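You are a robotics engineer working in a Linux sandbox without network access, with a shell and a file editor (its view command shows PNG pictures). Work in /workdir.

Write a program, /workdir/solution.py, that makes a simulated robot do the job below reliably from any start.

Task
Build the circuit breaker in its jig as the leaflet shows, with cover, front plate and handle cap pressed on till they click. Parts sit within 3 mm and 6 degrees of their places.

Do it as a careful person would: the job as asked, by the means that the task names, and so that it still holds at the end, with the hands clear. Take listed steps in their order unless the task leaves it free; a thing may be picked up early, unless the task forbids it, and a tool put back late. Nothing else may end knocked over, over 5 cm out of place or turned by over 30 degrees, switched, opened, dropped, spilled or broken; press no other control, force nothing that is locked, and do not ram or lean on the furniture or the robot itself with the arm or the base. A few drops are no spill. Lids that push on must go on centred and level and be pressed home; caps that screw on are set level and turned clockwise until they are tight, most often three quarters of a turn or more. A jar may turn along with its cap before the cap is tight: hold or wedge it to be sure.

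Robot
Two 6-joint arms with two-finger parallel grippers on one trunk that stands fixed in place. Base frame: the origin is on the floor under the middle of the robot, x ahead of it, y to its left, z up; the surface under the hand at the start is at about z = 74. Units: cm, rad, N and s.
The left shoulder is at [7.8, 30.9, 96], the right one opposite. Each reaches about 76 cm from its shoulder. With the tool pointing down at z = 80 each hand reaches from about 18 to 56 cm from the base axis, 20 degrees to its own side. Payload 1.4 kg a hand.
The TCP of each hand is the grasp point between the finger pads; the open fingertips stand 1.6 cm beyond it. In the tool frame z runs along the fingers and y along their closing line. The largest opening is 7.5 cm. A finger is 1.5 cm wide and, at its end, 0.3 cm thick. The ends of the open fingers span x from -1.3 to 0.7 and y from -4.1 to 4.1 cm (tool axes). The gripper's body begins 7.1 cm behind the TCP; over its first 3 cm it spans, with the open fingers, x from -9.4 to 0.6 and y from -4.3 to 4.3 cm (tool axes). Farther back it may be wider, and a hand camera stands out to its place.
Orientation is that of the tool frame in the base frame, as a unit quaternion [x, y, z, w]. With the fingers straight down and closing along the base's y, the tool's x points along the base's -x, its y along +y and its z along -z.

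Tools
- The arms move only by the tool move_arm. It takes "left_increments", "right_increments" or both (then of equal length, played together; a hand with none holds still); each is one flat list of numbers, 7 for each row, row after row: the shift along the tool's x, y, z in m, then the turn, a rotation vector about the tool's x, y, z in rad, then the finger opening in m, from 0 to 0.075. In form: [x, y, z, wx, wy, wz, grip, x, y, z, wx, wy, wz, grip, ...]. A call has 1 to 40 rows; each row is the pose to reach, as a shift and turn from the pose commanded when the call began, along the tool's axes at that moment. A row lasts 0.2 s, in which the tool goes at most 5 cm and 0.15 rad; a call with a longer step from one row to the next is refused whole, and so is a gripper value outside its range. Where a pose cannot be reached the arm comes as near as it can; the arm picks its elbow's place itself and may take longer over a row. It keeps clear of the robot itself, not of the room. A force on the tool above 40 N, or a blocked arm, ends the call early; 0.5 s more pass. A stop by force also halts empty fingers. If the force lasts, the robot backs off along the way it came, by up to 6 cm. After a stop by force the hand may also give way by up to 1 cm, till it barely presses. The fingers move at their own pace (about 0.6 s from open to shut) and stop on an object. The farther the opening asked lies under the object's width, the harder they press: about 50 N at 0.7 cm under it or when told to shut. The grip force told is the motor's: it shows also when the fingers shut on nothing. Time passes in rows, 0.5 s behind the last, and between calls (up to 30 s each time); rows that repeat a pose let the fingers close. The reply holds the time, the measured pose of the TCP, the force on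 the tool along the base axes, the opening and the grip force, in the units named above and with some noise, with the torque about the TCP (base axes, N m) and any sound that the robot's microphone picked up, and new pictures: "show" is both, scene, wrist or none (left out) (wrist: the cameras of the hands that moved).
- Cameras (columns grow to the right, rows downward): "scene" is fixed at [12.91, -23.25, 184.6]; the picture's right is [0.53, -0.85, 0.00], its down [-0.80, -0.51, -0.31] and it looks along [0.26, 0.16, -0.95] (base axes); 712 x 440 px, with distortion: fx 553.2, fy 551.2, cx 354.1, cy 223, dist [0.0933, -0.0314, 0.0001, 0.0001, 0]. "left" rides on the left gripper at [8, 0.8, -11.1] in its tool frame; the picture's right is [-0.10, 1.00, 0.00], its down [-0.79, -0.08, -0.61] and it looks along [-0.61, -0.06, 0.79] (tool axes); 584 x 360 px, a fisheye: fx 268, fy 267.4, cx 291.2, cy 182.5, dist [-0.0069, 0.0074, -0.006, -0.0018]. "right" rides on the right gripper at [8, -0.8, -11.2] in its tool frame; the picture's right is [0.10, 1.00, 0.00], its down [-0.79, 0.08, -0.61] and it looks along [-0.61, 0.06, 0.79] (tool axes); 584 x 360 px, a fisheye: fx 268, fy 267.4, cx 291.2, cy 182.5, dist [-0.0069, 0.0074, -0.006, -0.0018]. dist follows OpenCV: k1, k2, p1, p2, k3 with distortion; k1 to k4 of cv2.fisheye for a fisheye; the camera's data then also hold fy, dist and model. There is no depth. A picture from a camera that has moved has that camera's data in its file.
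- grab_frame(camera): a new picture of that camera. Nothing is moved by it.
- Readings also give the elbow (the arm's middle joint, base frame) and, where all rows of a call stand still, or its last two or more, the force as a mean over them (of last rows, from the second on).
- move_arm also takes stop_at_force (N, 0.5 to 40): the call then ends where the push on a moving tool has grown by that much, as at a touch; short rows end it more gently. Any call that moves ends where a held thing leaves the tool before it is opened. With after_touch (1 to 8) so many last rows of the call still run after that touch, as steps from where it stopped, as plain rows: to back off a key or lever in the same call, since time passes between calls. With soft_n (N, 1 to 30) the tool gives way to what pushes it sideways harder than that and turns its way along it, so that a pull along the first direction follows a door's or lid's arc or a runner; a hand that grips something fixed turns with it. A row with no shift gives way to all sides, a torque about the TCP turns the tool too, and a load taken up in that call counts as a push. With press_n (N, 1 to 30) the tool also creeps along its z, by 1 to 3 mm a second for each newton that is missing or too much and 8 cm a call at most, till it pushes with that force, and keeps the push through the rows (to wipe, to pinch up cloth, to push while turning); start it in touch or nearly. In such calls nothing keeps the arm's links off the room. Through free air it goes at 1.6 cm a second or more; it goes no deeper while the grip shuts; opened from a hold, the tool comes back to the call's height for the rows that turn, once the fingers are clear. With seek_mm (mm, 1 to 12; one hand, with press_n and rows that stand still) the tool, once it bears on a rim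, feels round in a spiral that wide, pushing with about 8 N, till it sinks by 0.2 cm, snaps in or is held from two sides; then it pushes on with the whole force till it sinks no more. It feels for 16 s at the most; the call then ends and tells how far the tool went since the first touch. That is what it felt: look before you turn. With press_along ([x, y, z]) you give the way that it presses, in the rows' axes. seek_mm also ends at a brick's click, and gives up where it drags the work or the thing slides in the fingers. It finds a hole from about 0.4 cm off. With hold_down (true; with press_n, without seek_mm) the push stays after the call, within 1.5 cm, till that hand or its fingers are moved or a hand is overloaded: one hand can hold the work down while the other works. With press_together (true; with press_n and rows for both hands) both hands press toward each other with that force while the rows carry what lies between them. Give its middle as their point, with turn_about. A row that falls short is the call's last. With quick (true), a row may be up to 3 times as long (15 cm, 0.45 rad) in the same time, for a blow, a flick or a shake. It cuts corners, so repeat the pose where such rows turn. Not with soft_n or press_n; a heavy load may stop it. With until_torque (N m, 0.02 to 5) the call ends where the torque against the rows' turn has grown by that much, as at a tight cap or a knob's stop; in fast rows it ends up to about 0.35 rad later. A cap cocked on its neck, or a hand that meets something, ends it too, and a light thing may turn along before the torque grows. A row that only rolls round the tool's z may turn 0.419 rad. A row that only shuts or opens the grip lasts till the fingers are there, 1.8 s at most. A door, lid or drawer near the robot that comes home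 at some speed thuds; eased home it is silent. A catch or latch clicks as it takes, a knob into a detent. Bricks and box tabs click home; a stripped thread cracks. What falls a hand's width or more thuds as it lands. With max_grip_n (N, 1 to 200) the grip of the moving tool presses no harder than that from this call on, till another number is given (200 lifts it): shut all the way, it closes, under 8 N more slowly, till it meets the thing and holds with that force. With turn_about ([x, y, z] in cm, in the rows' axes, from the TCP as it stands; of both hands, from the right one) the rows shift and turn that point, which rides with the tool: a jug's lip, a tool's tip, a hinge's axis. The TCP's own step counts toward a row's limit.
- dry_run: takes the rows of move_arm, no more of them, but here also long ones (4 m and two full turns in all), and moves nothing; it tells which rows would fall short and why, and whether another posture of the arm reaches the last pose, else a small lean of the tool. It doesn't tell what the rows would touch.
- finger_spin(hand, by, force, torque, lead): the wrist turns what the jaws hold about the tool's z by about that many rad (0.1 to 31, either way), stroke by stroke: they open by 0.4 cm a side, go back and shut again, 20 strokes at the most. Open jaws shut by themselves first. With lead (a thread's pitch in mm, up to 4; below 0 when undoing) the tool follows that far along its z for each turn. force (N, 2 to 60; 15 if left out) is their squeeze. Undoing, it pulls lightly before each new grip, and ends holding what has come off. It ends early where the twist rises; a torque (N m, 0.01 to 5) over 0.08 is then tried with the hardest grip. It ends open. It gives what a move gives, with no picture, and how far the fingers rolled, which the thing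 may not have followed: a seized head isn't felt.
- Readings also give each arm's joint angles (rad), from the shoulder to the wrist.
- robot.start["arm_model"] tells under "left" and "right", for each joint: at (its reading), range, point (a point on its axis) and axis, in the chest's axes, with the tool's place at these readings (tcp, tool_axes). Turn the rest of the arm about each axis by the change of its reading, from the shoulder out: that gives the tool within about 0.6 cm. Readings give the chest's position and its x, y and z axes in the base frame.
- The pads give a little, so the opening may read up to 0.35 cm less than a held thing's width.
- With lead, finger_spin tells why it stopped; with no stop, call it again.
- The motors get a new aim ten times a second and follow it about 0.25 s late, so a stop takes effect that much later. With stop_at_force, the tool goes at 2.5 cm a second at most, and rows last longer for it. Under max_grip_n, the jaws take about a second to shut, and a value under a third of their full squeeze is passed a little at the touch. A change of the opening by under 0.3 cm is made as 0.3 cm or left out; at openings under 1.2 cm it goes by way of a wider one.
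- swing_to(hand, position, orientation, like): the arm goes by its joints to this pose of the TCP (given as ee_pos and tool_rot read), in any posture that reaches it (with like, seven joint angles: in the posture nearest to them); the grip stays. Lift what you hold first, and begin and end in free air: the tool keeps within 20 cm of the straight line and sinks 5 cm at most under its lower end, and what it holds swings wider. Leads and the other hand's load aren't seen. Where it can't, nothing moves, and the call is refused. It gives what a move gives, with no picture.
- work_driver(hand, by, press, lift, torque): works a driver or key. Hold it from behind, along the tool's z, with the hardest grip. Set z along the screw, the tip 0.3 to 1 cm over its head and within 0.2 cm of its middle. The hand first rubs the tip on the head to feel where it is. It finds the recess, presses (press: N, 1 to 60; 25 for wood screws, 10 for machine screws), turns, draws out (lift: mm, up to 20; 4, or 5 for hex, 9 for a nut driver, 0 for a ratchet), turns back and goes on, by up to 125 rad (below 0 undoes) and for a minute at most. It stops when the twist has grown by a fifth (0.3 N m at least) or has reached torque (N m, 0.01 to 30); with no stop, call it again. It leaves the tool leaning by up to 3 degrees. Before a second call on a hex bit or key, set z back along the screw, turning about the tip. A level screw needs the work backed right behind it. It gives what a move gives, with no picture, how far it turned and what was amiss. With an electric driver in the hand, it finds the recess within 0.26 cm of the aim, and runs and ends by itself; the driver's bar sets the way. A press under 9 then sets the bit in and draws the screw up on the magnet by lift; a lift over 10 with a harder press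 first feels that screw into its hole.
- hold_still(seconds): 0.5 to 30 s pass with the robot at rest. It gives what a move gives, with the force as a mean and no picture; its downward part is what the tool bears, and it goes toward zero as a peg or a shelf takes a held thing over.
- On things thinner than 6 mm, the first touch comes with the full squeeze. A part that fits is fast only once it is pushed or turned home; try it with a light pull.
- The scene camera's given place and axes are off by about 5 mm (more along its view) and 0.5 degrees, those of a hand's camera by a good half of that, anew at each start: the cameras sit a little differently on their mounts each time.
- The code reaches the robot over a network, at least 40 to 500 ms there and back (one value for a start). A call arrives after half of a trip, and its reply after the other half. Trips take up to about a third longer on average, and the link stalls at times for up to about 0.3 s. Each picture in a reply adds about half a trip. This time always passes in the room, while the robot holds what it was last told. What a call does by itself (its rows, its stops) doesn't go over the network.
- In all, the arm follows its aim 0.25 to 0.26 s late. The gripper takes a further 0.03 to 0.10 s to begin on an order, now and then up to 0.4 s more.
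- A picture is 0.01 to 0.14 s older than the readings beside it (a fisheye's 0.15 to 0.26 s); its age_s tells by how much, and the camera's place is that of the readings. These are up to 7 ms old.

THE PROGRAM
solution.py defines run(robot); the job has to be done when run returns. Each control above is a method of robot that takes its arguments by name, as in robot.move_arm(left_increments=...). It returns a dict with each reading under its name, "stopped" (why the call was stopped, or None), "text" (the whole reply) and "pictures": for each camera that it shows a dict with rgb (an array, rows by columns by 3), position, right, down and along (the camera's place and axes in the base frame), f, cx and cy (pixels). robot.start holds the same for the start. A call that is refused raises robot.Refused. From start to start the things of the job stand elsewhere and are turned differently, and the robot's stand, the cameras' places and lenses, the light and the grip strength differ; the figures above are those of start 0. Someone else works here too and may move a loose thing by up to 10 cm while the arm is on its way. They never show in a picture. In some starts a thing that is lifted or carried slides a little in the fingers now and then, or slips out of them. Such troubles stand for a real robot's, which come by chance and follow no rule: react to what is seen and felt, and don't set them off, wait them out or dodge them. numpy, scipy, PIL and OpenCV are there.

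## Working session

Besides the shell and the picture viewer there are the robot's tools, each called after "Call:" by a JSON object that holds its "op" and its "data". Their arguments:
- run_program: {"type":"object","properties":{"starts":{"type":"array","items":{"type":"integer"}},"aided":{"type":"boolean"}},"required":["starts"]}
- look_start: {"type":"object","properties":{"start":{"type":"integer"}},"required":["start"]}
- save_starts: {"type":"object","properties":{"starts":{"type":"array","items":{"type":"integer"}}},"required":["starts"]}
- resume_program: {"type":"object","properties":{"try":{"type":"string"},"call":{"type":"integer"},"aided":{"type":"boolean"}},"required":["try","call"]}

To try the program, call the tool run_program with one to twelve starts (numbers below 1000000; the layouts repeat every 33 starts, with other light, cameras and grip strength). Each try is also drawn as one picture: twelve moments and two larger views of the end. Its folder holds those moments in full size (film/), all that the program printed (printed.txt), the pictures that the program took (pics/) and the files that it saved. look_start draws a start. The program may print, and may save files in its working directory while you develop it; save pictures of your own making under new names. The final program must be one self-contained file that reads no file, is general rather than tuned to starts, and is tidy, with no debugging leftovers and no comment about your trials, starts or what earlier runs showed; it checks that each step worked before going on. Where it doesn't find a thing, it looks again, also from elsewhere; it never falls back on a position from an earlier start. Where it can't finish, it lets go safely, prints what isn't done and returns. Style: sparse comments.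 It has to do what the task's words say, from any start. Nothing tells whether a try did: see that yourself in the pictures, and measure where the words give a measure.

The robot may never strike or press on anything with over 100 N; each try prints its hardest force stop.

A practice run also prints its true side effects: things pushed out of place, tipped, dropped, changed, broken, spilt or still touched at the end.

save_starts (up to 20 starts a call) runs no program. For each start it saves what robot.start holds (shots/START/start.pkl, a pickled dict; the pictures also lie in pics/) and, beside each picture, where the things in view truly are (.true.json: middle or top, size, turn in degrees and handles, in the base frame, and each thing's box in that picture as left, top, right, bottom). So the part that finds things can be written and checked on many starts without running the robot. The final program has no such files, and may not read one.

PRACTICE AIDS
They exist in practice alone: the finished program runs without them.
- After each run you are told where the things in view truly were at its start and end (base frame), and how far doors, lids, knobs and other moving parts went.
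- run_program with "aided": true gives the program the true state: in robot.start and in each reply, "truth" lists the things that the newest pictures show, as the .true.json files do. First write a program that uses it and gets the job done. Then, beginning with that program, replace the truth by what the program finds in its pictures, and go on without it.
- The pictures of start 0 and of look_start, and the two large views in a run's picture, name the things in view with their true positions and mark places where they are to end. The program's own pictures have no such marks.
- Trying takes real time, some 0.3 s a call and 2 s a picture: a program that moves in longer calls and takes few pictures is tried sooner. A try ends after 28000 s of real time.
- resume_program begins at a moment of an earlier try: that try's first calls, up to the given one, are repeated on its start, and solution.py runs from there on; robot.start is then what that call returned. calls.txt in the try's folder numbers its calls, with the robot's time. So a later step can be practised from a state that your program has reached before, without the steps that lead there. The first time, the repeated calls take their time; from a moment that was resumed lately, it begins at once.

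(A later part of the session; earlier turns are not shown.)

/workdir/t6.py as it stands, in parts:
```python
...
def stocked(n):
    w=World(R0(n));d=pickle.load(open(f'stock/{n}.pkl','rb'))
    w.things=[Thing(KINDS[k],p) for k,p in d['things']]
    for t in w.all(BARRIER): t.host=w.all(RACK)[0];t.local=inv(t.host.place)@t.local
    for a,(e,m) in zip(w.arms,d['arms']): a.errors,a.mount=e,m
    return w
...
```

```bash
cd /workdir && sed -i 's/^    for a,(e,m) in zip/    w.inland=np.maximum(GROUND[...,0]-w.jig.middle[0]+20,0)\n    for a,(e,m) in zip/' t6.py && timeout 560 python3 t6.py 2 5 9 20 26 31 32 15 2>&1 | cut -c1-700
```

```text
5 [ 39. -21.] 53 s fixe Rx20/20=2.2 Rx20/20=3.2 Ly30/30>fi=3.5 Rx10/10=1.4 | spli Ry0/0=0.8 Ly0/0>sp=3.5 Rx0/0d0.3=2.1 Ly0/0>sp=3.7 Rx0/0d0.3=2.1 | trip Ry0/0=0.6 Rx0/0=3.2 Ry20/20d0.8=3.5 | cont Rx0/0=1.6 | togg Ry20/20d0.0=1.6 | cove Rx0/0=1.2 | alar Rx0/0d0.3=1.5 | shun Rx0/0d0.1=1.4 | fron Rx0/0=1.2 | hand Ry0/0>ha=5.0 Ry40/36>ha=3.4 Rx0/0=0.7 | phas Ry20/20=1.2 Ry20/20=1.6 Ly20/20=3.3 Ry0/0=0.5
9 [45. -5.] 28 s fixe Lx0/0>fi=3.6 Rx20/20=2.1 Ly20/20>fi=4.7 Rx20/20=2.6 Rx40/40>fi=5.5 Rx10/10=1.8 | spli Ry20/20=1.3 Lx10/10d0.3=3.0 Ly0/0>sp=3.8 Rx10/10d0.1=2.4 | trip Ry0/0=0.6 Ry10/10d1.0=2.6 Rx0/0=2.7 | cont Rx0/0=2.2 | togg Ly0/0>to=2.8 Ry20/20=1.3 | cove Ry10/10=1.5 | alar Ry0/0>al=3.2 Rx10/10d0.2=1.8 | shun Rx35/35>sh=3.7 Rx0/0d0.3=1.4 | fron Rx10/10=1.7 | hand Ly40/36>ha=3.7 Rx10/10=0.9 | phas Ly40/40=5.3 Ly40/40=3.5 Ly0/0=0.6 Ly10/10=0.7
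2 [50. -9.] 83 s fixe Lx0/0>fi=6.1 Rx30/30=4.5 Lx20/20>fi=8.1 Rx30/30=6.3 Lx20/20>fi=6.3 Rx30/30=4.3 | spli Ry30/30d0.0=2.1 Ly0/0>sp=5.3 Rx20/20d0.5=3.7 Ly30/30>sp=4.7 Rx10/10d0.3=2.7 | trip Ry30/30>tr=2.8 Ry0/0=0.7 Rx20/20=3.8 Lx45/45>~tr=7.0 Ry0/0d1.0=2.3 | cont Rx10/10=2.0 | togg Ly20/20>to=3.2 Ry10/10=1.1 | cove Rx0/0=1.4 | alar Ry40/40>~al=6.2 Rx10/10d0.2=2.2 | shun Rx0/0d0.1=1.4 | fron Rx0/0=1.4 | hand Lx0/0>ha=2.4 Rx0/0=0.9 | phas Ly50/50>ph=8.3 Ry30/30=2.2 Ly50/50>ph=8.3 Ry35/35=2.6 Ly20/20=1.2 Ly30/30=2.1
26 [ 39. -10.] 20 s fixe Rx10/10=1.5 Rx0/0=1.7 Rx20/20=2.2 | spli Ry0/0=0.6 Lx20/20d0.3=2.7 Rx20/20d0.3=3.0 | trip Ry0/0=0.6 Ry10/10d1.0=2.6 Rx0/0=2.8 | cont Rx0/0=1.7 | togg Ly20/20d0.0=1.8 | cove Rx0/0=1.2 | alar Rx10/10d0.2=2.4 | shun Rx0/0d0.3=1.6 | fron Rx0/0=1.5 | hand Ly45/31>ha=3.5 Rx0/0=0.7 | phas Ry40/40=3.6 Ly35/35=3.1 Ly0/0=0.6 Ly10/10=0.7
20 [45. -6.] 25 s fixe Ly20/20>fi=3.9 Rx10/10=2.0 Lx10/10>fi=4.6 Rx20/20=2.7 Ry35/35>fi=4.0 Rx0/0=1.6 | spli Ry10/10d0.0=1.2 Lx20/20d0.1=3.7 Ly20/20>sp=4.0 Rx10/10d0.1=2.2 | trip Ry20/20=1.3 Rx0/0=3.0 Ry20/20d1.1=3.4 | cont Lx30/30=3.4 | togg Ry20/20=1.3 | cove Rx0/0=1.5 | alar Rx10/10d0.2=1.7 | shun Rx20/20d0.2=2.4 | fron Rx0/0=1.3 | hand Ly45/31>ha=3.6 Rx10/10=0.9 | phas Ly45/45=6.3 Ly40/40=4.0 Ly10/10=0.7 Ly10/10=0.8
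31 [39. -9.] 25 s fixe Rx0/0=1.7 Lx30/30d0.0=2.6 Rx20/20=2.8 | spli Ry0/0=0.6 Rx0/0d0.3=2.3 Ry20/20d1.1=3.8 | trip Ry0/0=0.6 Ry0/0d1.0=2.2 Rx0/0=3.0 | cont Rx0/0=1.6 | togg Ly20/20=1.6 | cove Rx0/0=1.2 | alar Rx0/0d0.1=1.4 | shun Rx0/0d0.1=1.5 | fron Rx0/0=1.6 | hand Ly0/0>ha=5.1 Ly45/31>ha=3.3 Rx0/0=0.7 | phas Ry40/40=3.7 Ly30/30=3.5 Ly0/0=0.6 Ly10/10=0.7
15 [ 39. -15.] 23 s fixe Rx10/10=1.5 Lx10/10>fi=2.9 Rx10/10=1.3 Lx0/0>fi=3.0 Rx10/10=1.4 | spli Ry0/0=0.7 Rx20/20d0.2=2.8 Ly35/35>sp=4.6 Rx0/0d0.3=2.1 | trip Ry0/0=0.6 Rx0/0=2.6 Ry10/10d1.0=2.8 | cont Rx10/10=1.7 | togg Ly20/20=1.8 | cove Rx0/0=1.2 | alar Ry10/10>al=2.8 Rx0/0d0.1=1.3 | shun Rx0/0d0.1=1.4 | fron Rx0/0=1.2 | hand Lx0/0>ha=2.2 Rx0/0=0.7 | phas Ry30/30=2.1 Ry30/30=2.5 Ly0/0=0.8 Ly10/10=1.0
32 [55. -3.] 60 s fixe its place cannot be reached NONE@[53. 37.]/-1 its place cannot be reached NONE@[40. -3.]/-124 its place cannot be reached NONE@[44. 16.]/-148 | spli Ry40/40=3.5 Ly40/40d1.1=7.0 Ly20/20>sp=7.3 Ry35/35d1.0=5.7 | trip Ry20/20=1.3 Ry30/30d0.7=4.1 Rx45/45>~tr=8.7 Rx10/10=3.1 | cont Lx30/30=5.2 | togg Ly10/10>to=3.9 Ry30/30=2.3 | cove Rx0/0>co=5.1 Ry30/30=3.3 | alar Ry10/10>al=6.2 Lx30/30d0.3=4.4 | shun Ry20/20>sh=5.5 Rx30/30d0.3=3.9 | fron Rx35/35=4.4 | hand Ly45/31>ha=5.4 Ry30/30=2.7 | phas Ly40/40>ph=9.9 Ry45/45=6.0 Ly45/45>ph=12.5 Ry45/45=8.3 Ly20/20=1.3 Ly20/20=7.1
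```

```bash
cd /workdir && ls && wc -l src/*.py && cat build.sh
```

```text
an1.py
ba.py
build.sh
cal37.pkl
crops.py
dev.py
devlog.py
ed.py
fake.py
fit2.py
fit3.py
fit4.py
fit5.py
fit6.py
fit7.py
fit_finger.pkl
fitfinger.py
fitpart.py
fk2.py
fkfit.py
fuse1.py
fuse2.py
geo.py
jigm.py
old
only.py
partm.py
pics
py
redo.py
runs
shots
sight.pkl
slam0.py
solution.py
src
src_016
src_017
src_018
start0
stats1.py
stock
t1.py
t10.py
t11.py
t12.py
t13.py
t14.py
t15.py
t16.py
t17.py
t18.py
t19.py
t2.py
t20.py
t21.py
t22.py
t23.py
t24.py
t25.py
t3.py
t4.py
t5.py
t6.py
t7.py
t8.py
t9.py
tones.py
v
x1.py
x2.py
x3.py
x4.py
x5.py
xlib.py
   108 src/a_base.py
   124 src/b_shape.py
   146 src/c_parts.py
   189 src/d_view.py
    80 src/e_chain.py
   178 src/f_arm.py
    78 src/g_relief.py
   164 src/h_world.py
   250 src/i_find.py
   307 src/j_plan.py
   297 src/k_close.py
   323 src/l_work.py
  2244 total
#!/bin/bash
cd /workdir; cat src/*.py "$@" > solution.py
```

```bash
cd /workdir && cat src/a_base.py src/b_shape.py src/c_parts.py
```

```text
import contextlib
import functools
import itertools

import cv2
import numpy as np
from scipy import fft
from scipy.spatial import ConvexHull, cKDTree
from scipy.spatial.transform import Rotation

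EX, EY, EZ = np.eye(3)
DOWN = np.diag([-1.0, 1, -1, 1])


# ---------------------------------------------------------------- geometry (cm, rad)

def skew(v):
    return np.array([[0, -v[2], v[1]], [v[2], 0, -v[0]], [-v[1], v[0], 0]])


def rot(v):
    angle = np.sqrt(np.dot(v, v))
    if angle < 1e-12:
        return np.eye(3)
    k = skew(np.asarray(v) / angle)
    return np.eye(3) + np.sin(angle) * k + (1 - np.cos(angle)) * k @ k


def rotvec(r):
    v = np.stack([r[..., 2, 1] - r[..., 1, 2], r[..., 0, 2] - r[..., 2, 0], r[..., 1, 0] - r[..., 0, 1]], -1) / 2
    s, c = np.linalg.norm(v, axis=-1), (np.trace(r, axis1=-2, axis2=-1) - 1) / 2
    if np.min(c) < -0.99:
        return Rotation.from_matrix(r).as_rotvec()
    return v * (np.arctan2(s, c) / np.maximum(s, 1e-12))[..., None]


def pose(p=(0, 0, 0), r=None):
    t = np.eye(4)
    t[:3, 3] = p
    if r is not None:
        t[:3, :3] = r
    return t


def turn(axis, degrees):
    return pose(r=rot(axis * np.radians(degrees)))


def inv(t):
    back = np.array(t)
    back[..., :3, :3] = np.swapaxes(t[..., :3, :3], -1, -2)
    back[..., :3, 3:] = -back[..., :3, :3] @ t[..., :3, 3:]
    return back


def apply(t, points):
    points = np.asarray(points, float)
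    if points.ndim == 1:
        return t[..., :3, :3] @ points + t[..., :3, 3]
    return points @ np.swapaxes(t[..., :3, :3], -1, -2) + t[..., None, :3, 3]


def twist(d):
    return pose(d[:3], rot(d[3:]))


def untwist(t):
    return np.concatenate([t[..., :3, 3], rotvec(t[..., :3, :3])], -1)


def adjoint(t):
    """Carries a twist from the frame t to the frame that t is given in."""
    r = t[:3, :3]
    return np.block([[r, skew(t[:3, 3]) @ r], [0 * r, r]])


def shifted(t, d):
    moved = np.array(t)
    moved[..., :3, 3] += d
    return moved


def heading(t):
    return np.degrees(np.arctan2(t[1, 0] - t[0, 1], t[0, 0] + t[1, 1]))


def tilt(t):
    return np.degrees(np.arccos(np.clip(t[..., 2, 2], -1, 1)))


def wrap(degrees):
    return (degrees + 180) % 360 - 180


def norm(v):
    return float(np.linalg.norm(v))


class Trouble(Exception):
    """A step that did not work; with a spot, things there may not be as they are believed to be."""

    def __init__(self, text, spot=None):
        super().__init__(text)
        self.spot = spot


class OutOfReach(Trouble):
    pass

# ---------------------------------------------------------------- shapes

PAINT = {  # colour of an upper face and of a side face, with the mat as it is given here
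    'mat': ((100, 160, 130), (65, 104, 85)), 'board': ((150, 88, 63), (84, 55, 38)),
    'black': ((62, 59, 60), (27, 26, 26)), 'hole': ((52, 50, 51), (30, 29, 28)),
    'steel': ((218, 210, 213), (108, 116, 108)), 'copper': ((224, 129, 74), (85, 63, 32)),
    'red': ((232, 74, 70), (121, 34, 27)), 'brown': ((155, 97, 70), (97, 56, 30)),
    'cream': ((243, 230, 210), (132, 125, 100)), 'white': ((250, 240, 243), (134, 134, 128)),
    'orange': ((270, 146, 86), (150, 85, 40)), 'blue': ((105, 143, 222), (19, 66, 124)),
    'navy': ((51, 93, 170), (12, 40, 88)), 'yellow': ((258, 220, 78), (140, 118, 22)),
    'grey': ((165, 162, 165), (78, 83, 91)), 'mirror': ((185, 182, 183), (83, 107, 94)),
    'slate': ((80, 76, 78), (37, 34, 31)), 'brass': ((163, 140, 76), (95, 97, 43)),
    'stack': ((110, 112, 114), (62, 62, 60)), 'paper': ((230, 214, 203), (200, 188, 176)),
    'finger': ((55, 55, 55), (50, 52, 51)),
}
PAINTS = list(PAINT)
TONES = np.array(list(PAINT.values()), np.float32)
FINGER, METALS = PAINTS.index('finger'), [PAINTS.index(paint) for paint in ('steel', 'mirror', 'brass')]


def box(paint, x0, x1, y0, y1, z0, z1):
    return paint, np.array(list(itertools.product((x0, x1), (y0, y1), (z0, z1))), float)


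def patch(paint, x0, x1, y0, y1, z):
    return box(paint, x0, x1, y0, y1, z - 0.01, z + 0.01)


def peg(paint, centre, radius, length, axis=2, sides=8):
    a = (np.arange(sides) + 0.5) * 2 * np.pi / sides
    ring = [(radius * np.cos(t), radius * np.sin(t), h) for h in (0, length) for t in a]
    return paint, np.roll(np.array(ring), axis + 1, axis=1) + centre


def mirrored(solids, axis=1):
    return solids + [(paint, v * (1 - 2 * np.eye(3)[axis])) for paint, v in solids]


def spread(solids, offsets):
    return [(paint, v + o) for o in offsets for paint, v in solids]


class Shape:
    """A thing made of painted convex solids."""

    def __init__(self, solids, step=0.25):
        planes, first, paints, ends, sides, points, base = [], [], [], [], [], [], 0
        for paint, v in solids:
            faces = []
            for eq in ConvexHull(v).equations:
                if not any(np.abs(eq - f).max() < 1e-6 for f in faces):
                    faces.append(eq)
            faces = np.array(faces)
            on = np.abs(v @ faces[:, :3].T + faces[:, 3]) < 1e-6
            size = np.ptp(v, axis=0)
            thin = int(np.argmin(size))
            for i, j in itertools.combinations(range(len(v)), 2):
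                shared = np.flatnonzero(on[i] & on[j])
                doubled = size[thin] < 0.05 and min(v[i, thin], v[j, thin]) < v[:, thin].mean()
                if len(shared) == 2 and not doubled and paint != 'finger':
                    ends.append((base + i, base + j))
                    sides.append(shared + len(planes) if size[thin] >= 0.05 else (-1, -1))
            first.append(len(planes))
            planes += list(faces)
            paints += [PAINTS.index(paint)] * len(faces)
            points.append(v)
            base += len(v)
        self.solids, self.points = points, np.vstack(points)
        self.planes, self.paints, counts = np.array(planes), np.array(paints), np.diff(first + [len(planes)])
        self.groups = [np.array(first)[counts == n, None] + np.arange(n) for n in np.unique(counts)]
        self.lo, self.hi = self.points.min(0), self.points.max(0)
        self.centre, self.radius = (self.lo + self.hi) / 2, norm(self.hi - self.lo) / 2
        marks = []
        for (i, j), faces in zip(ends, sides):
            n = int(norm(self.points[i] - self.points[j]) / step + 0.4)
            marks += [(i, j, *faces, (k + 0.5) / n) for k in range(n)]
        marks = np.array(marks).reshape(-1, 5)
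        self.ends, self.sides, self.share = marks[:, :2].astype(int), marks[:, 2:4].astype(int), marks[:, 4:]
        a, b = self.points[self.ends[:, 0]], self.points[self.ends[:, 1]]
        self.marks = a + (b - a) * self.share
        self.tangents = (b - a) / np.linalg.norm(b - a, axis=1, keepdims=True)

    def cast(self, origin, rays):
        """Distance to the first face along each ray (own frame), and that face."""
        gap = self.planes[:, :3] @ origin + self.planes[:, 3]
        scaled = (-self.planes[:, :3] / np.where(gap == 0, 1e-9, gap)[:, None]).astype(np.float32)
        rays = np.ascontiguousarray(rays.T, np.float32)
        nearest, face = np.full(rays.shape[1], 1e-6, np.float32), np.zeros(rays.shape[1], int)
        for group in self.groups:
            ranked = np.take_along_axis(group, np.argsort(-gap[group], 1), 1)
            count = np.maximum((gap[group] > 0).sum(1, keepdims=True), 1)
            front = np.take_along_axis(ranked, np.minimum(np.arange(count.max()), count - 1), 1).T
            back = np.take_along_axis(ranked, np.maximum(np.arange(count.min(), group.shape[1]), count), 1).T
            entering = (scaled[front.ravel()] @ rays).reshape(*front.shape, -1)  # inverse distances
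            enter = entering.min(0)
            enter *= enter > (scaled[back.ravel()] @ rays).reshape(*back.shape, -1).max(0)
            i = np.flatnonzero(enter.max(0) > nearest)
            solid = enter[:, i].argmax(0)
            nearest[i], face[i] = enter[solid, i], front[entering[:, solid, i].argmin(0), solid]
        return 1 / nearest, face


def cast(things, origin, rays):
    """Depth, paint, upward part of the normal and thing met by each ray; the mat where none is met."""
    n = len(rays)
    depth, paint, which = np.full(n, 1e4), np.zeros(n, int), np.full(n, -1)
    normal = np.tile(EZ, (n, 1))
    for k, (shape, t) in enumerate(things):
        to = apply(t, shape.centre) - origin
        near = np.flatnonzero(to @ to - np.maximum(rays @ to, 0) ** 2 < shape.radius ** 2)
        for part in np.array_split(near, len(near) // 2000 + 1) if len(near) else ():
            d, face = shape.cast(apply(inv(t), origin), rays[part] @ t[:3, :3])
            hit = d < depth[part]
            i, face = part[hit], face[hit]
            depth[i], paint[i], which[i] = d[hit], shape.paints[face], k
            normal[i] = shape.planes[face, :3] @ t[:3, :3].T
    return depth, paint, normal, which


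def tone(paint, normal):
    up = np.clip(normal[:, 2:], 0, 1)
    return TONES[paint, 0] * up + TONES[paint, 1] * (1 - up)



# ---------------------------------------------------------------- the kit
# Parts are given as they stand in the breaker: x away from the robot, y to the left, z from their foot.

TABLE, POLE = 74.0, 3.4
SLOTS = (-3.9, -1.3, 1.3, 3.9)
POLES = [(0, k * POLE, 0) for k in (-1, 0, 1)]


def bolt(x, y, z):
    return [peg('steel', (x, y, z), 0.67, 0.08, sides=12), peg('hole', (x, y, z), 0.48, 0.54, sides=6)]


def lug(inner, outer):
    return [box('steel', inner, outer, -1, 1, 0.35, 3.2), peg('hole', ((inner + outer) / 2, 0, 3.3), 0.29, 0.02, sides=6),
            peg('hole', (outer - 0.01, 0, 1.4), 0.71, 0.02, axis=0, sides=10)]


def jig_solids():
    quarter = bolt(7.9, 7.3, 0.81) + [
        box('steel', 6.79, 9.11, 5.41, 6.12, 0.81, 2.04), box('steel', 8.41, 9.11, 3.89, 5.41, 0.81, 2.04),
        box('black', 0.7, 6.95, 1.6, 1.8, 1.31, 3.62), box('black', 7.03, 7.22, 1.21, 2.19, 1.31, 3.62),
        box('black', 7.22, 8.25, 1.21, 1.4, 1.31, 3.62), box('black', 7.22, 8.25, 2, 2.19, 1.31, 3.62),
        box('black', 2.2, 2.34, 4.62, 4.98, 1.31, 3.62), box('black', 8, 8.25, 2.19, 4.98, 0.81, 1.92)]
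    half = [box('black', -8.25, 8.25, 4.98, 5.25, 0.81, 3.62), box('black', -0.7, 0.7, 1.6, 1.8, 1.31, 2.36)]
    for x in (-6.19, -2.83, 3.22, 6.18):
        half += [box('black', x - 0.07, x + 0.07, y0, y1, 1.31, 3.62) for y0, y1 in ((1.24, 2.16), (4.64, 4.98))]
    return (mirrored(mirrored(quarter, 0) + half) + mirrored([box('black', 8, 8.25, -1.21, 1.21, 0.81, 1.92)], 0)
            + spread([patch('board', -5.61, -3.4, -0.81, 0.81, 1.31)], POLES)
            + [box('board', -9.46, 9.46, -8.32, 8.32, 0, 0.81), box('black', -8.24, 8.24, -5.24, 5.24, 0.81, 1.31),
               box('black', 2.09, 2.31, -4.98, 4.98, 1.31, 1.8)])


def cover_solids():
    half = [box('white', -1.57, 1.57, 4.58, 5.26, 0.85, 3.63), box('white', -1.57, 1.57, 0.8, 2.26, 0.85, 3.63),
            box('grey', -1.57, 1.57, 2.26, 4.58, 2.2, 2.4), box('black', -1.2, 1.2, 0.8, 1.68, 3.63, 5.13)]
    end = [box('white', 1.57, 6.31, -5.26, 5.26, 0.85, 3.63), box('black', 1.2, 1.78, -1.68, 1.68, 3.63, 5.13)]
    vents = [patch('hole', x - 0.12, x + 0.12, -1.09, 1.09, 3.63) for x in (3.8, 4.4, 5, 5.6)]
    tabs = mirrored(mirrored([box('white', 1.35, 2.1, 4.65, 4.9, 0, 0.85)], 0))
    return (mirrored(half) + mirrored(end, 0) + spread(vents, POLES) + tabs
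            + [patch('orange', -5.81, -3.31, 1.01, 4.41, 3.63)])


class Kind:
    """What a thing looks like, where it belongs and how it may be held.

    seats: places in the jig. holds: (closing axes, reluctance, bounds of the block that is held).
    gates: (height over the seat at which it meets a guide, play along x, play along y). drop: how far it may slide in
    by itself. host: the part that it goes onto. twins: (axis, angles) of the turns after which it looks much the same.
    """

    def __init__(self, name, solids, marker, count=1, seats=(), holds=(), gates=(), drop=0.0, turns=(0,), host=None,
                 clicks=False, twins=None, label=None):
        self.name, self.shape, self.marker, self.count = name, Shape(solids), PAINTS.index(marker), count
        self.seats = [pose(s[:3]) @ turn(EZ, s[3] if len(s) > 3 else 0) for s in seats]
        self.holds, self.gates, self.drop, self.host, self.clicks, self.label = holds, np.array(gates), drop, host, clicks, label
        self.turns, middle = [turn(EZ, a) for a in turns], pose(self.shape.centre)
        self.twins = twins and np.array([middle @ turn(twins[0], a) @ inv(middle) for a in twins[1]])
        bounds = np.array([(v.min(0), v.max(0)) for v in self.shape.solids])
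        bulk = np.ptp(bounds, axis=1).prod(1)
        self.balance = bulk @ bounds.mean(1) / bulk.sum()
        faces = np.unique(ConvexHull(self.shape.points).equations.round(4), axis=0)
        heights = -faces[:, :3] @ self.balance - faces[:, 3]
        stable = (heights[:, None] * (faces[:, :3] @ faces[:, :3].T) <= heights + 1e-3).all(1)
        self.rests = [np.eye(4)]
        for face in faces[stable & (heights < 1.5 * self.balance[2])]:
            if all(rest[2, :3] @ face[:3] > -0.95 for rest in self.rests):
                axis = np.cross(EZ, face[:3]) if face[2] < 0.999 else EY
                self.rests.append(pose((0, 0, -face[3]), rot(axis / norm(axis) * np.arccos(-face[2]))))


JIG = Kind('jig', jig_solids(), 'board')
RACK_SOLIDS = [box('navy', -6.5, 6.5, -2.2, 2.2, 0, 0.5)] + mirrored(bolt(5.67, 0, 0.5), 0) + spread(
    mirrored([box('navy', 0.24, 0.55, -1.6, 1.6, 0.5, 2)], 0), [(x, 0, 0) for x in SLOTS])
RACK = Kind('rack', RACK_SOLIDS, 'navy', seats=[(x, 0, 0.5, 90) for x in SLOTS])
FULL_RACK = Kind('rack', RACK_SOLIDS + [box('grey', x - 0.14, x + 0.14, -2.75, 2.75, 0.5, 6.1) for x in SLOTS], 'navy')
CONTACT = Kind('fixed contact', lug(1.27, 2.75) + [
    box('copper', -2.75, 2.75, -1.01, 1.01, 0, 0.35), box('steel', -2.47, -1.85, -0.37, 0.37, 0.35, 0.51)],
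    'copper', 3, [(5.16, y, 1.31) for y in (0, POLE, -POLE)],
    [('xy', 0, 1.27, 2.75, -1, 1, 0, 3.2)], [(2.31, 0.6, 0.22), (0.55, 0.1, 0.12)], drop=0.1)
SPLITTER = Kind('splitter pack', mirrored([
    box('red', -1.29, 1.29, 1.29, 1.51, 0, 3.95), box('steel', -1.12, -0.02, 0.65, 1.29, 3.8, 3.9),
    box('stack', -1.12, -0.02, 0.65, 1.29, 0.2, 3.8)]) + [
    box('red', 1.2, 1.29, -1.29, 1.29, 0, 3.75), box('steel', -0.02, 1.26, -1.29, 1.29, 3.8, 3.9),
    box('stack', -0.02, 1.2, -1.29, 1.29, 0.2, 3.8)],
    'red', 3, [(4.7, y, 1.8) for y in (0, POLE, -POLE)],
    [('y', 0, -1.29, 1.29, -1.51, 1.51, 0, 3.95), ('x', 0.2, -1.29, 1.29, 0.65, 1.51, 0, 3.9),
     ('x', 0.2, -1.29, 1.29, -1.51, -0.65, 0, 3.9)], [(1.82, 0.11, 0.11)], drop=1.15)
TRIP = Kind('trip unit', lug(-0.97, -2.45) + mirrored([box('brown', -0.53, 2.45, 1.3, 1.51, 0, 4.25)]) + [
    box('steel', -0.36, 2.45, -1.3, 1.3, 4.1, 4.25), peg('blue', (1.36, 0, 4.25), 0.53, 0.06, sides=10),
    box('brown', 2.25, 2.45, -1.3, 1.3, 0, 1.15), box('copper', -2.45, -0.1, -1, 1, 0, 0.35),
    box('hole', -0.2, 2.2, -1.3, 1.3, 0.35, 4.1), box('stack', 2.2, 2.3, -0.8, 0.8, 1.15, 4.1)],
    'brown', 3, [(-5.46, y, 1.31) for y in (0, POLE, -POLE)],
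    [('y', 0, -0.53, 2.45, -1.51, 1.51, 0, 4.25), ('x', 0.5, -0.53, 2.45, -1.51, 1.51, 0, 4.25),
     ('y', 0.3, -2.45, -0.97, -1, 1, 0, 3.2)], [(2.31, 0.12, 0.11), (0.55, 0.12, 0.12)], drop=1.3)
CROSSBAR = Kind('contact crossbar', spread([
    box('cream', -2.65, -0.67, -1.08, 1.08, 0, 2.5), patch('copper', -2.36, -0.67, -0.34, 0.34, 2.5),
    box('copper', -0.67, 2.64, -0.4, 0.4, 0.45, 1.17)], POLES) + [box('cream', -2.27, -1.05, -4.88, 4.88, 0.1, 1.32)],
    'cream', 1, [(1.66, 0, 2.28)], [('xy', 0, -2.65, -0.67, y - 1.08, y + 1.08, 0, 2.5) for _, y, _ in POLES],
    [(3, 0.38, 0.2), (1.24, 0.1, 0.1)], drop=0.4)
TOGGLE = Kind('toggle mechanism', mirrored([
    box('mirror', -2.14, -0.4, 1.21, 1.48, 0, 4.55), box('mirror', 0.96, 2.14, 1.21, 1.48, 0, 4.55),
    box('mirror', -0.4, 0.96, 1.21, 1.48, 2.3, 4.55), box('hole', -1.7, 1.82, 0.41, 1.21, 3.8, 4.54)]) + [
    box('mirror', 0, 0.52, -0.39, 0.39, 4.55, 7.45), box('steel', -2.07, 2.04, -0.4, 0.4, 4.25, 4.56),
    box('brass', -2.04, -1.74, -1.21, 1.21, 4, 4.3), box('brass', 1.8, 2.1, -1.21, 1.21, 4, 4.3)],
    'hole', 1, [(-0.28, 0, 1.31)], [('y', 0, -2.14, 2.14, -1.48, 1.48, 2.3, 4.55), ('xy', 1, 0, 0.52, -0.39, 0.39, 4.55, 7.45)],
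    [(4.25, 0.55, 0.5), (3.47, 1, 0.13), (2.3, 0.1, 0.11)], drop=0.4, twins=(EZ, (0, 180)))
COVER = Kind('cover', cover_solids(), 'orange', 1, [(0, 0, 2.77)], [('xy', 0, -1.78, 1.78, -1.68, 1.68, 3.63, 5.13)],
             [(2.1, 0.12, 0.15), (0.9, 0.1, 0.1)], clicks=True)
TERMINALS = [peg('brass', (x, y, 2.15), 0.22, 0.03, sides=6) for x in (-1.02, 1.02) for y in (-0.6, 0, 0.6)]
ALARM, SHUNT = (
    Kind(name, [box(paint, -1.5, 1.5, -1.1, 1.1, 0, 2.15)] + TERMINALS, paint, 1, [(0, y, 5.17)],
         [('xy', 0, -1.5, 1.5, -1.1, 1.1, 0, 2.15)], [(1.23, 0.09, 0.09)], drop=0.6, host=COVER, twins=(EZ, (0, 180)), label=label)
    for name, paint, y, label in (('alarm switch', 'yellow', 3.42, ('AL', 1.15)), ('shunt release', 'blue', -3.42, ('SHT', 1.5))))
PLATE = Kind('front plate', mirrored([
    box('slate', -2.7, 2.7, 1.8, 5.03, 1.17, 1.37), box('slate', -2.7, 2.7, 4.83, 5.03, 0, 1.17)]) + mirrored([
    box('slate', 2.5, 2.7, -4.83, 4.83, 0, 1.17), box('slate', 1.88, 2.7, -1.8, 1.8, 1.17, 1.37)], 0) + [
    patch('orange', -2.68, -2.07, -4.9, 4.9, 1.37)],
    'orange', 1, [(0, 0, 6.4)], [('x', 0, -2.7, 2.7, -5.03, 5.03, 0, 1.37)], [(0.95, 0.5, 0.25), (0.4, 0.1, 0.1)],
    host=COVER, clicks=True)
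CAP = Kind('handle cap', [box('red', -0.65, 0.65, -1.09, 1.09, 0, 2.18)], 'red', 1, [(-0.02, 0, 7.9)],
           [('xy', 0, -0.65, 0.65, -1.09, 1.09, 0, 2.18)], [(0.86, 0.08, 0.08)], turns=(0, 180), host=TOGGLE, clicks=True,
           twins=(EX, (0, 90, 180, 270)))
BARRIER = Kind('phase barrier', [box('grey', -2.75, -1.96, -0.25, 0.25, 0, 5.6), box('grey', -1.96, 2.75, -0.14, 0.14, 0, 5.6)],
               'grey', 4, [(10.03, -1.7, 1.31), (10.03, 1.7, 1.31), (-10.03, 1.7, 1.31, 180), (-10.03, -1.7, 1.31, 180)],
               [('y', 0, -1.96, 2.75, -0.14, 0.14, 0, 5.6)], [(2.31, 0.12, 0.08)])
LEAFLET = Kind('leaflet', [('paper', apply(turn(EY, -60), box('paper', 0, 29.7, -21, 21, -0.3, 0)[1]))], 'paper')
STAND = Shape([box('paper', x, 19, -21, 21, 0, min(1.73 * x + 1, 26)) for x in np.arange(0, 15, 0.5)], step=99)
ORDER = [CONTACT, SPLITTER, TRIP, CROSSBAR, TOGGLE, COVER, ALARM, SHUNT, PLATE, CAP, BARRIER]


SECTIONS = np.array([(-6.1, 0.48, -6.92, 0.34, 2.48), (-4.73, 0.51, -5.78, 0.26, 2.44),  # z, both x, both y of a finger
                     (-0.61, 0.59, -2.34, 0.02, 0.66), (1.63, 0.63, -0.47, 0, 0.31)])


def finger_at(z):
    return [np.interp(z, SECTIONS[:, 0], column) for column in SECTIONS.T[1:]]


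def finger_solids(opening, paint):
    rings = [[(x, opening / 2 + y, s[0]) for x in s[1:3] for y in s[3:]] for s in SECTIONS]
    return mirrored([(paint, np.array(a + b)) for a, b in zip(rings, rings[1:])])


PALM = [box('finger', -9.4, 0.8, -5, 5, -10, -6.1), box('finger', -7.6, -1.2, -3.2, 3.2, -26, -10)]
```

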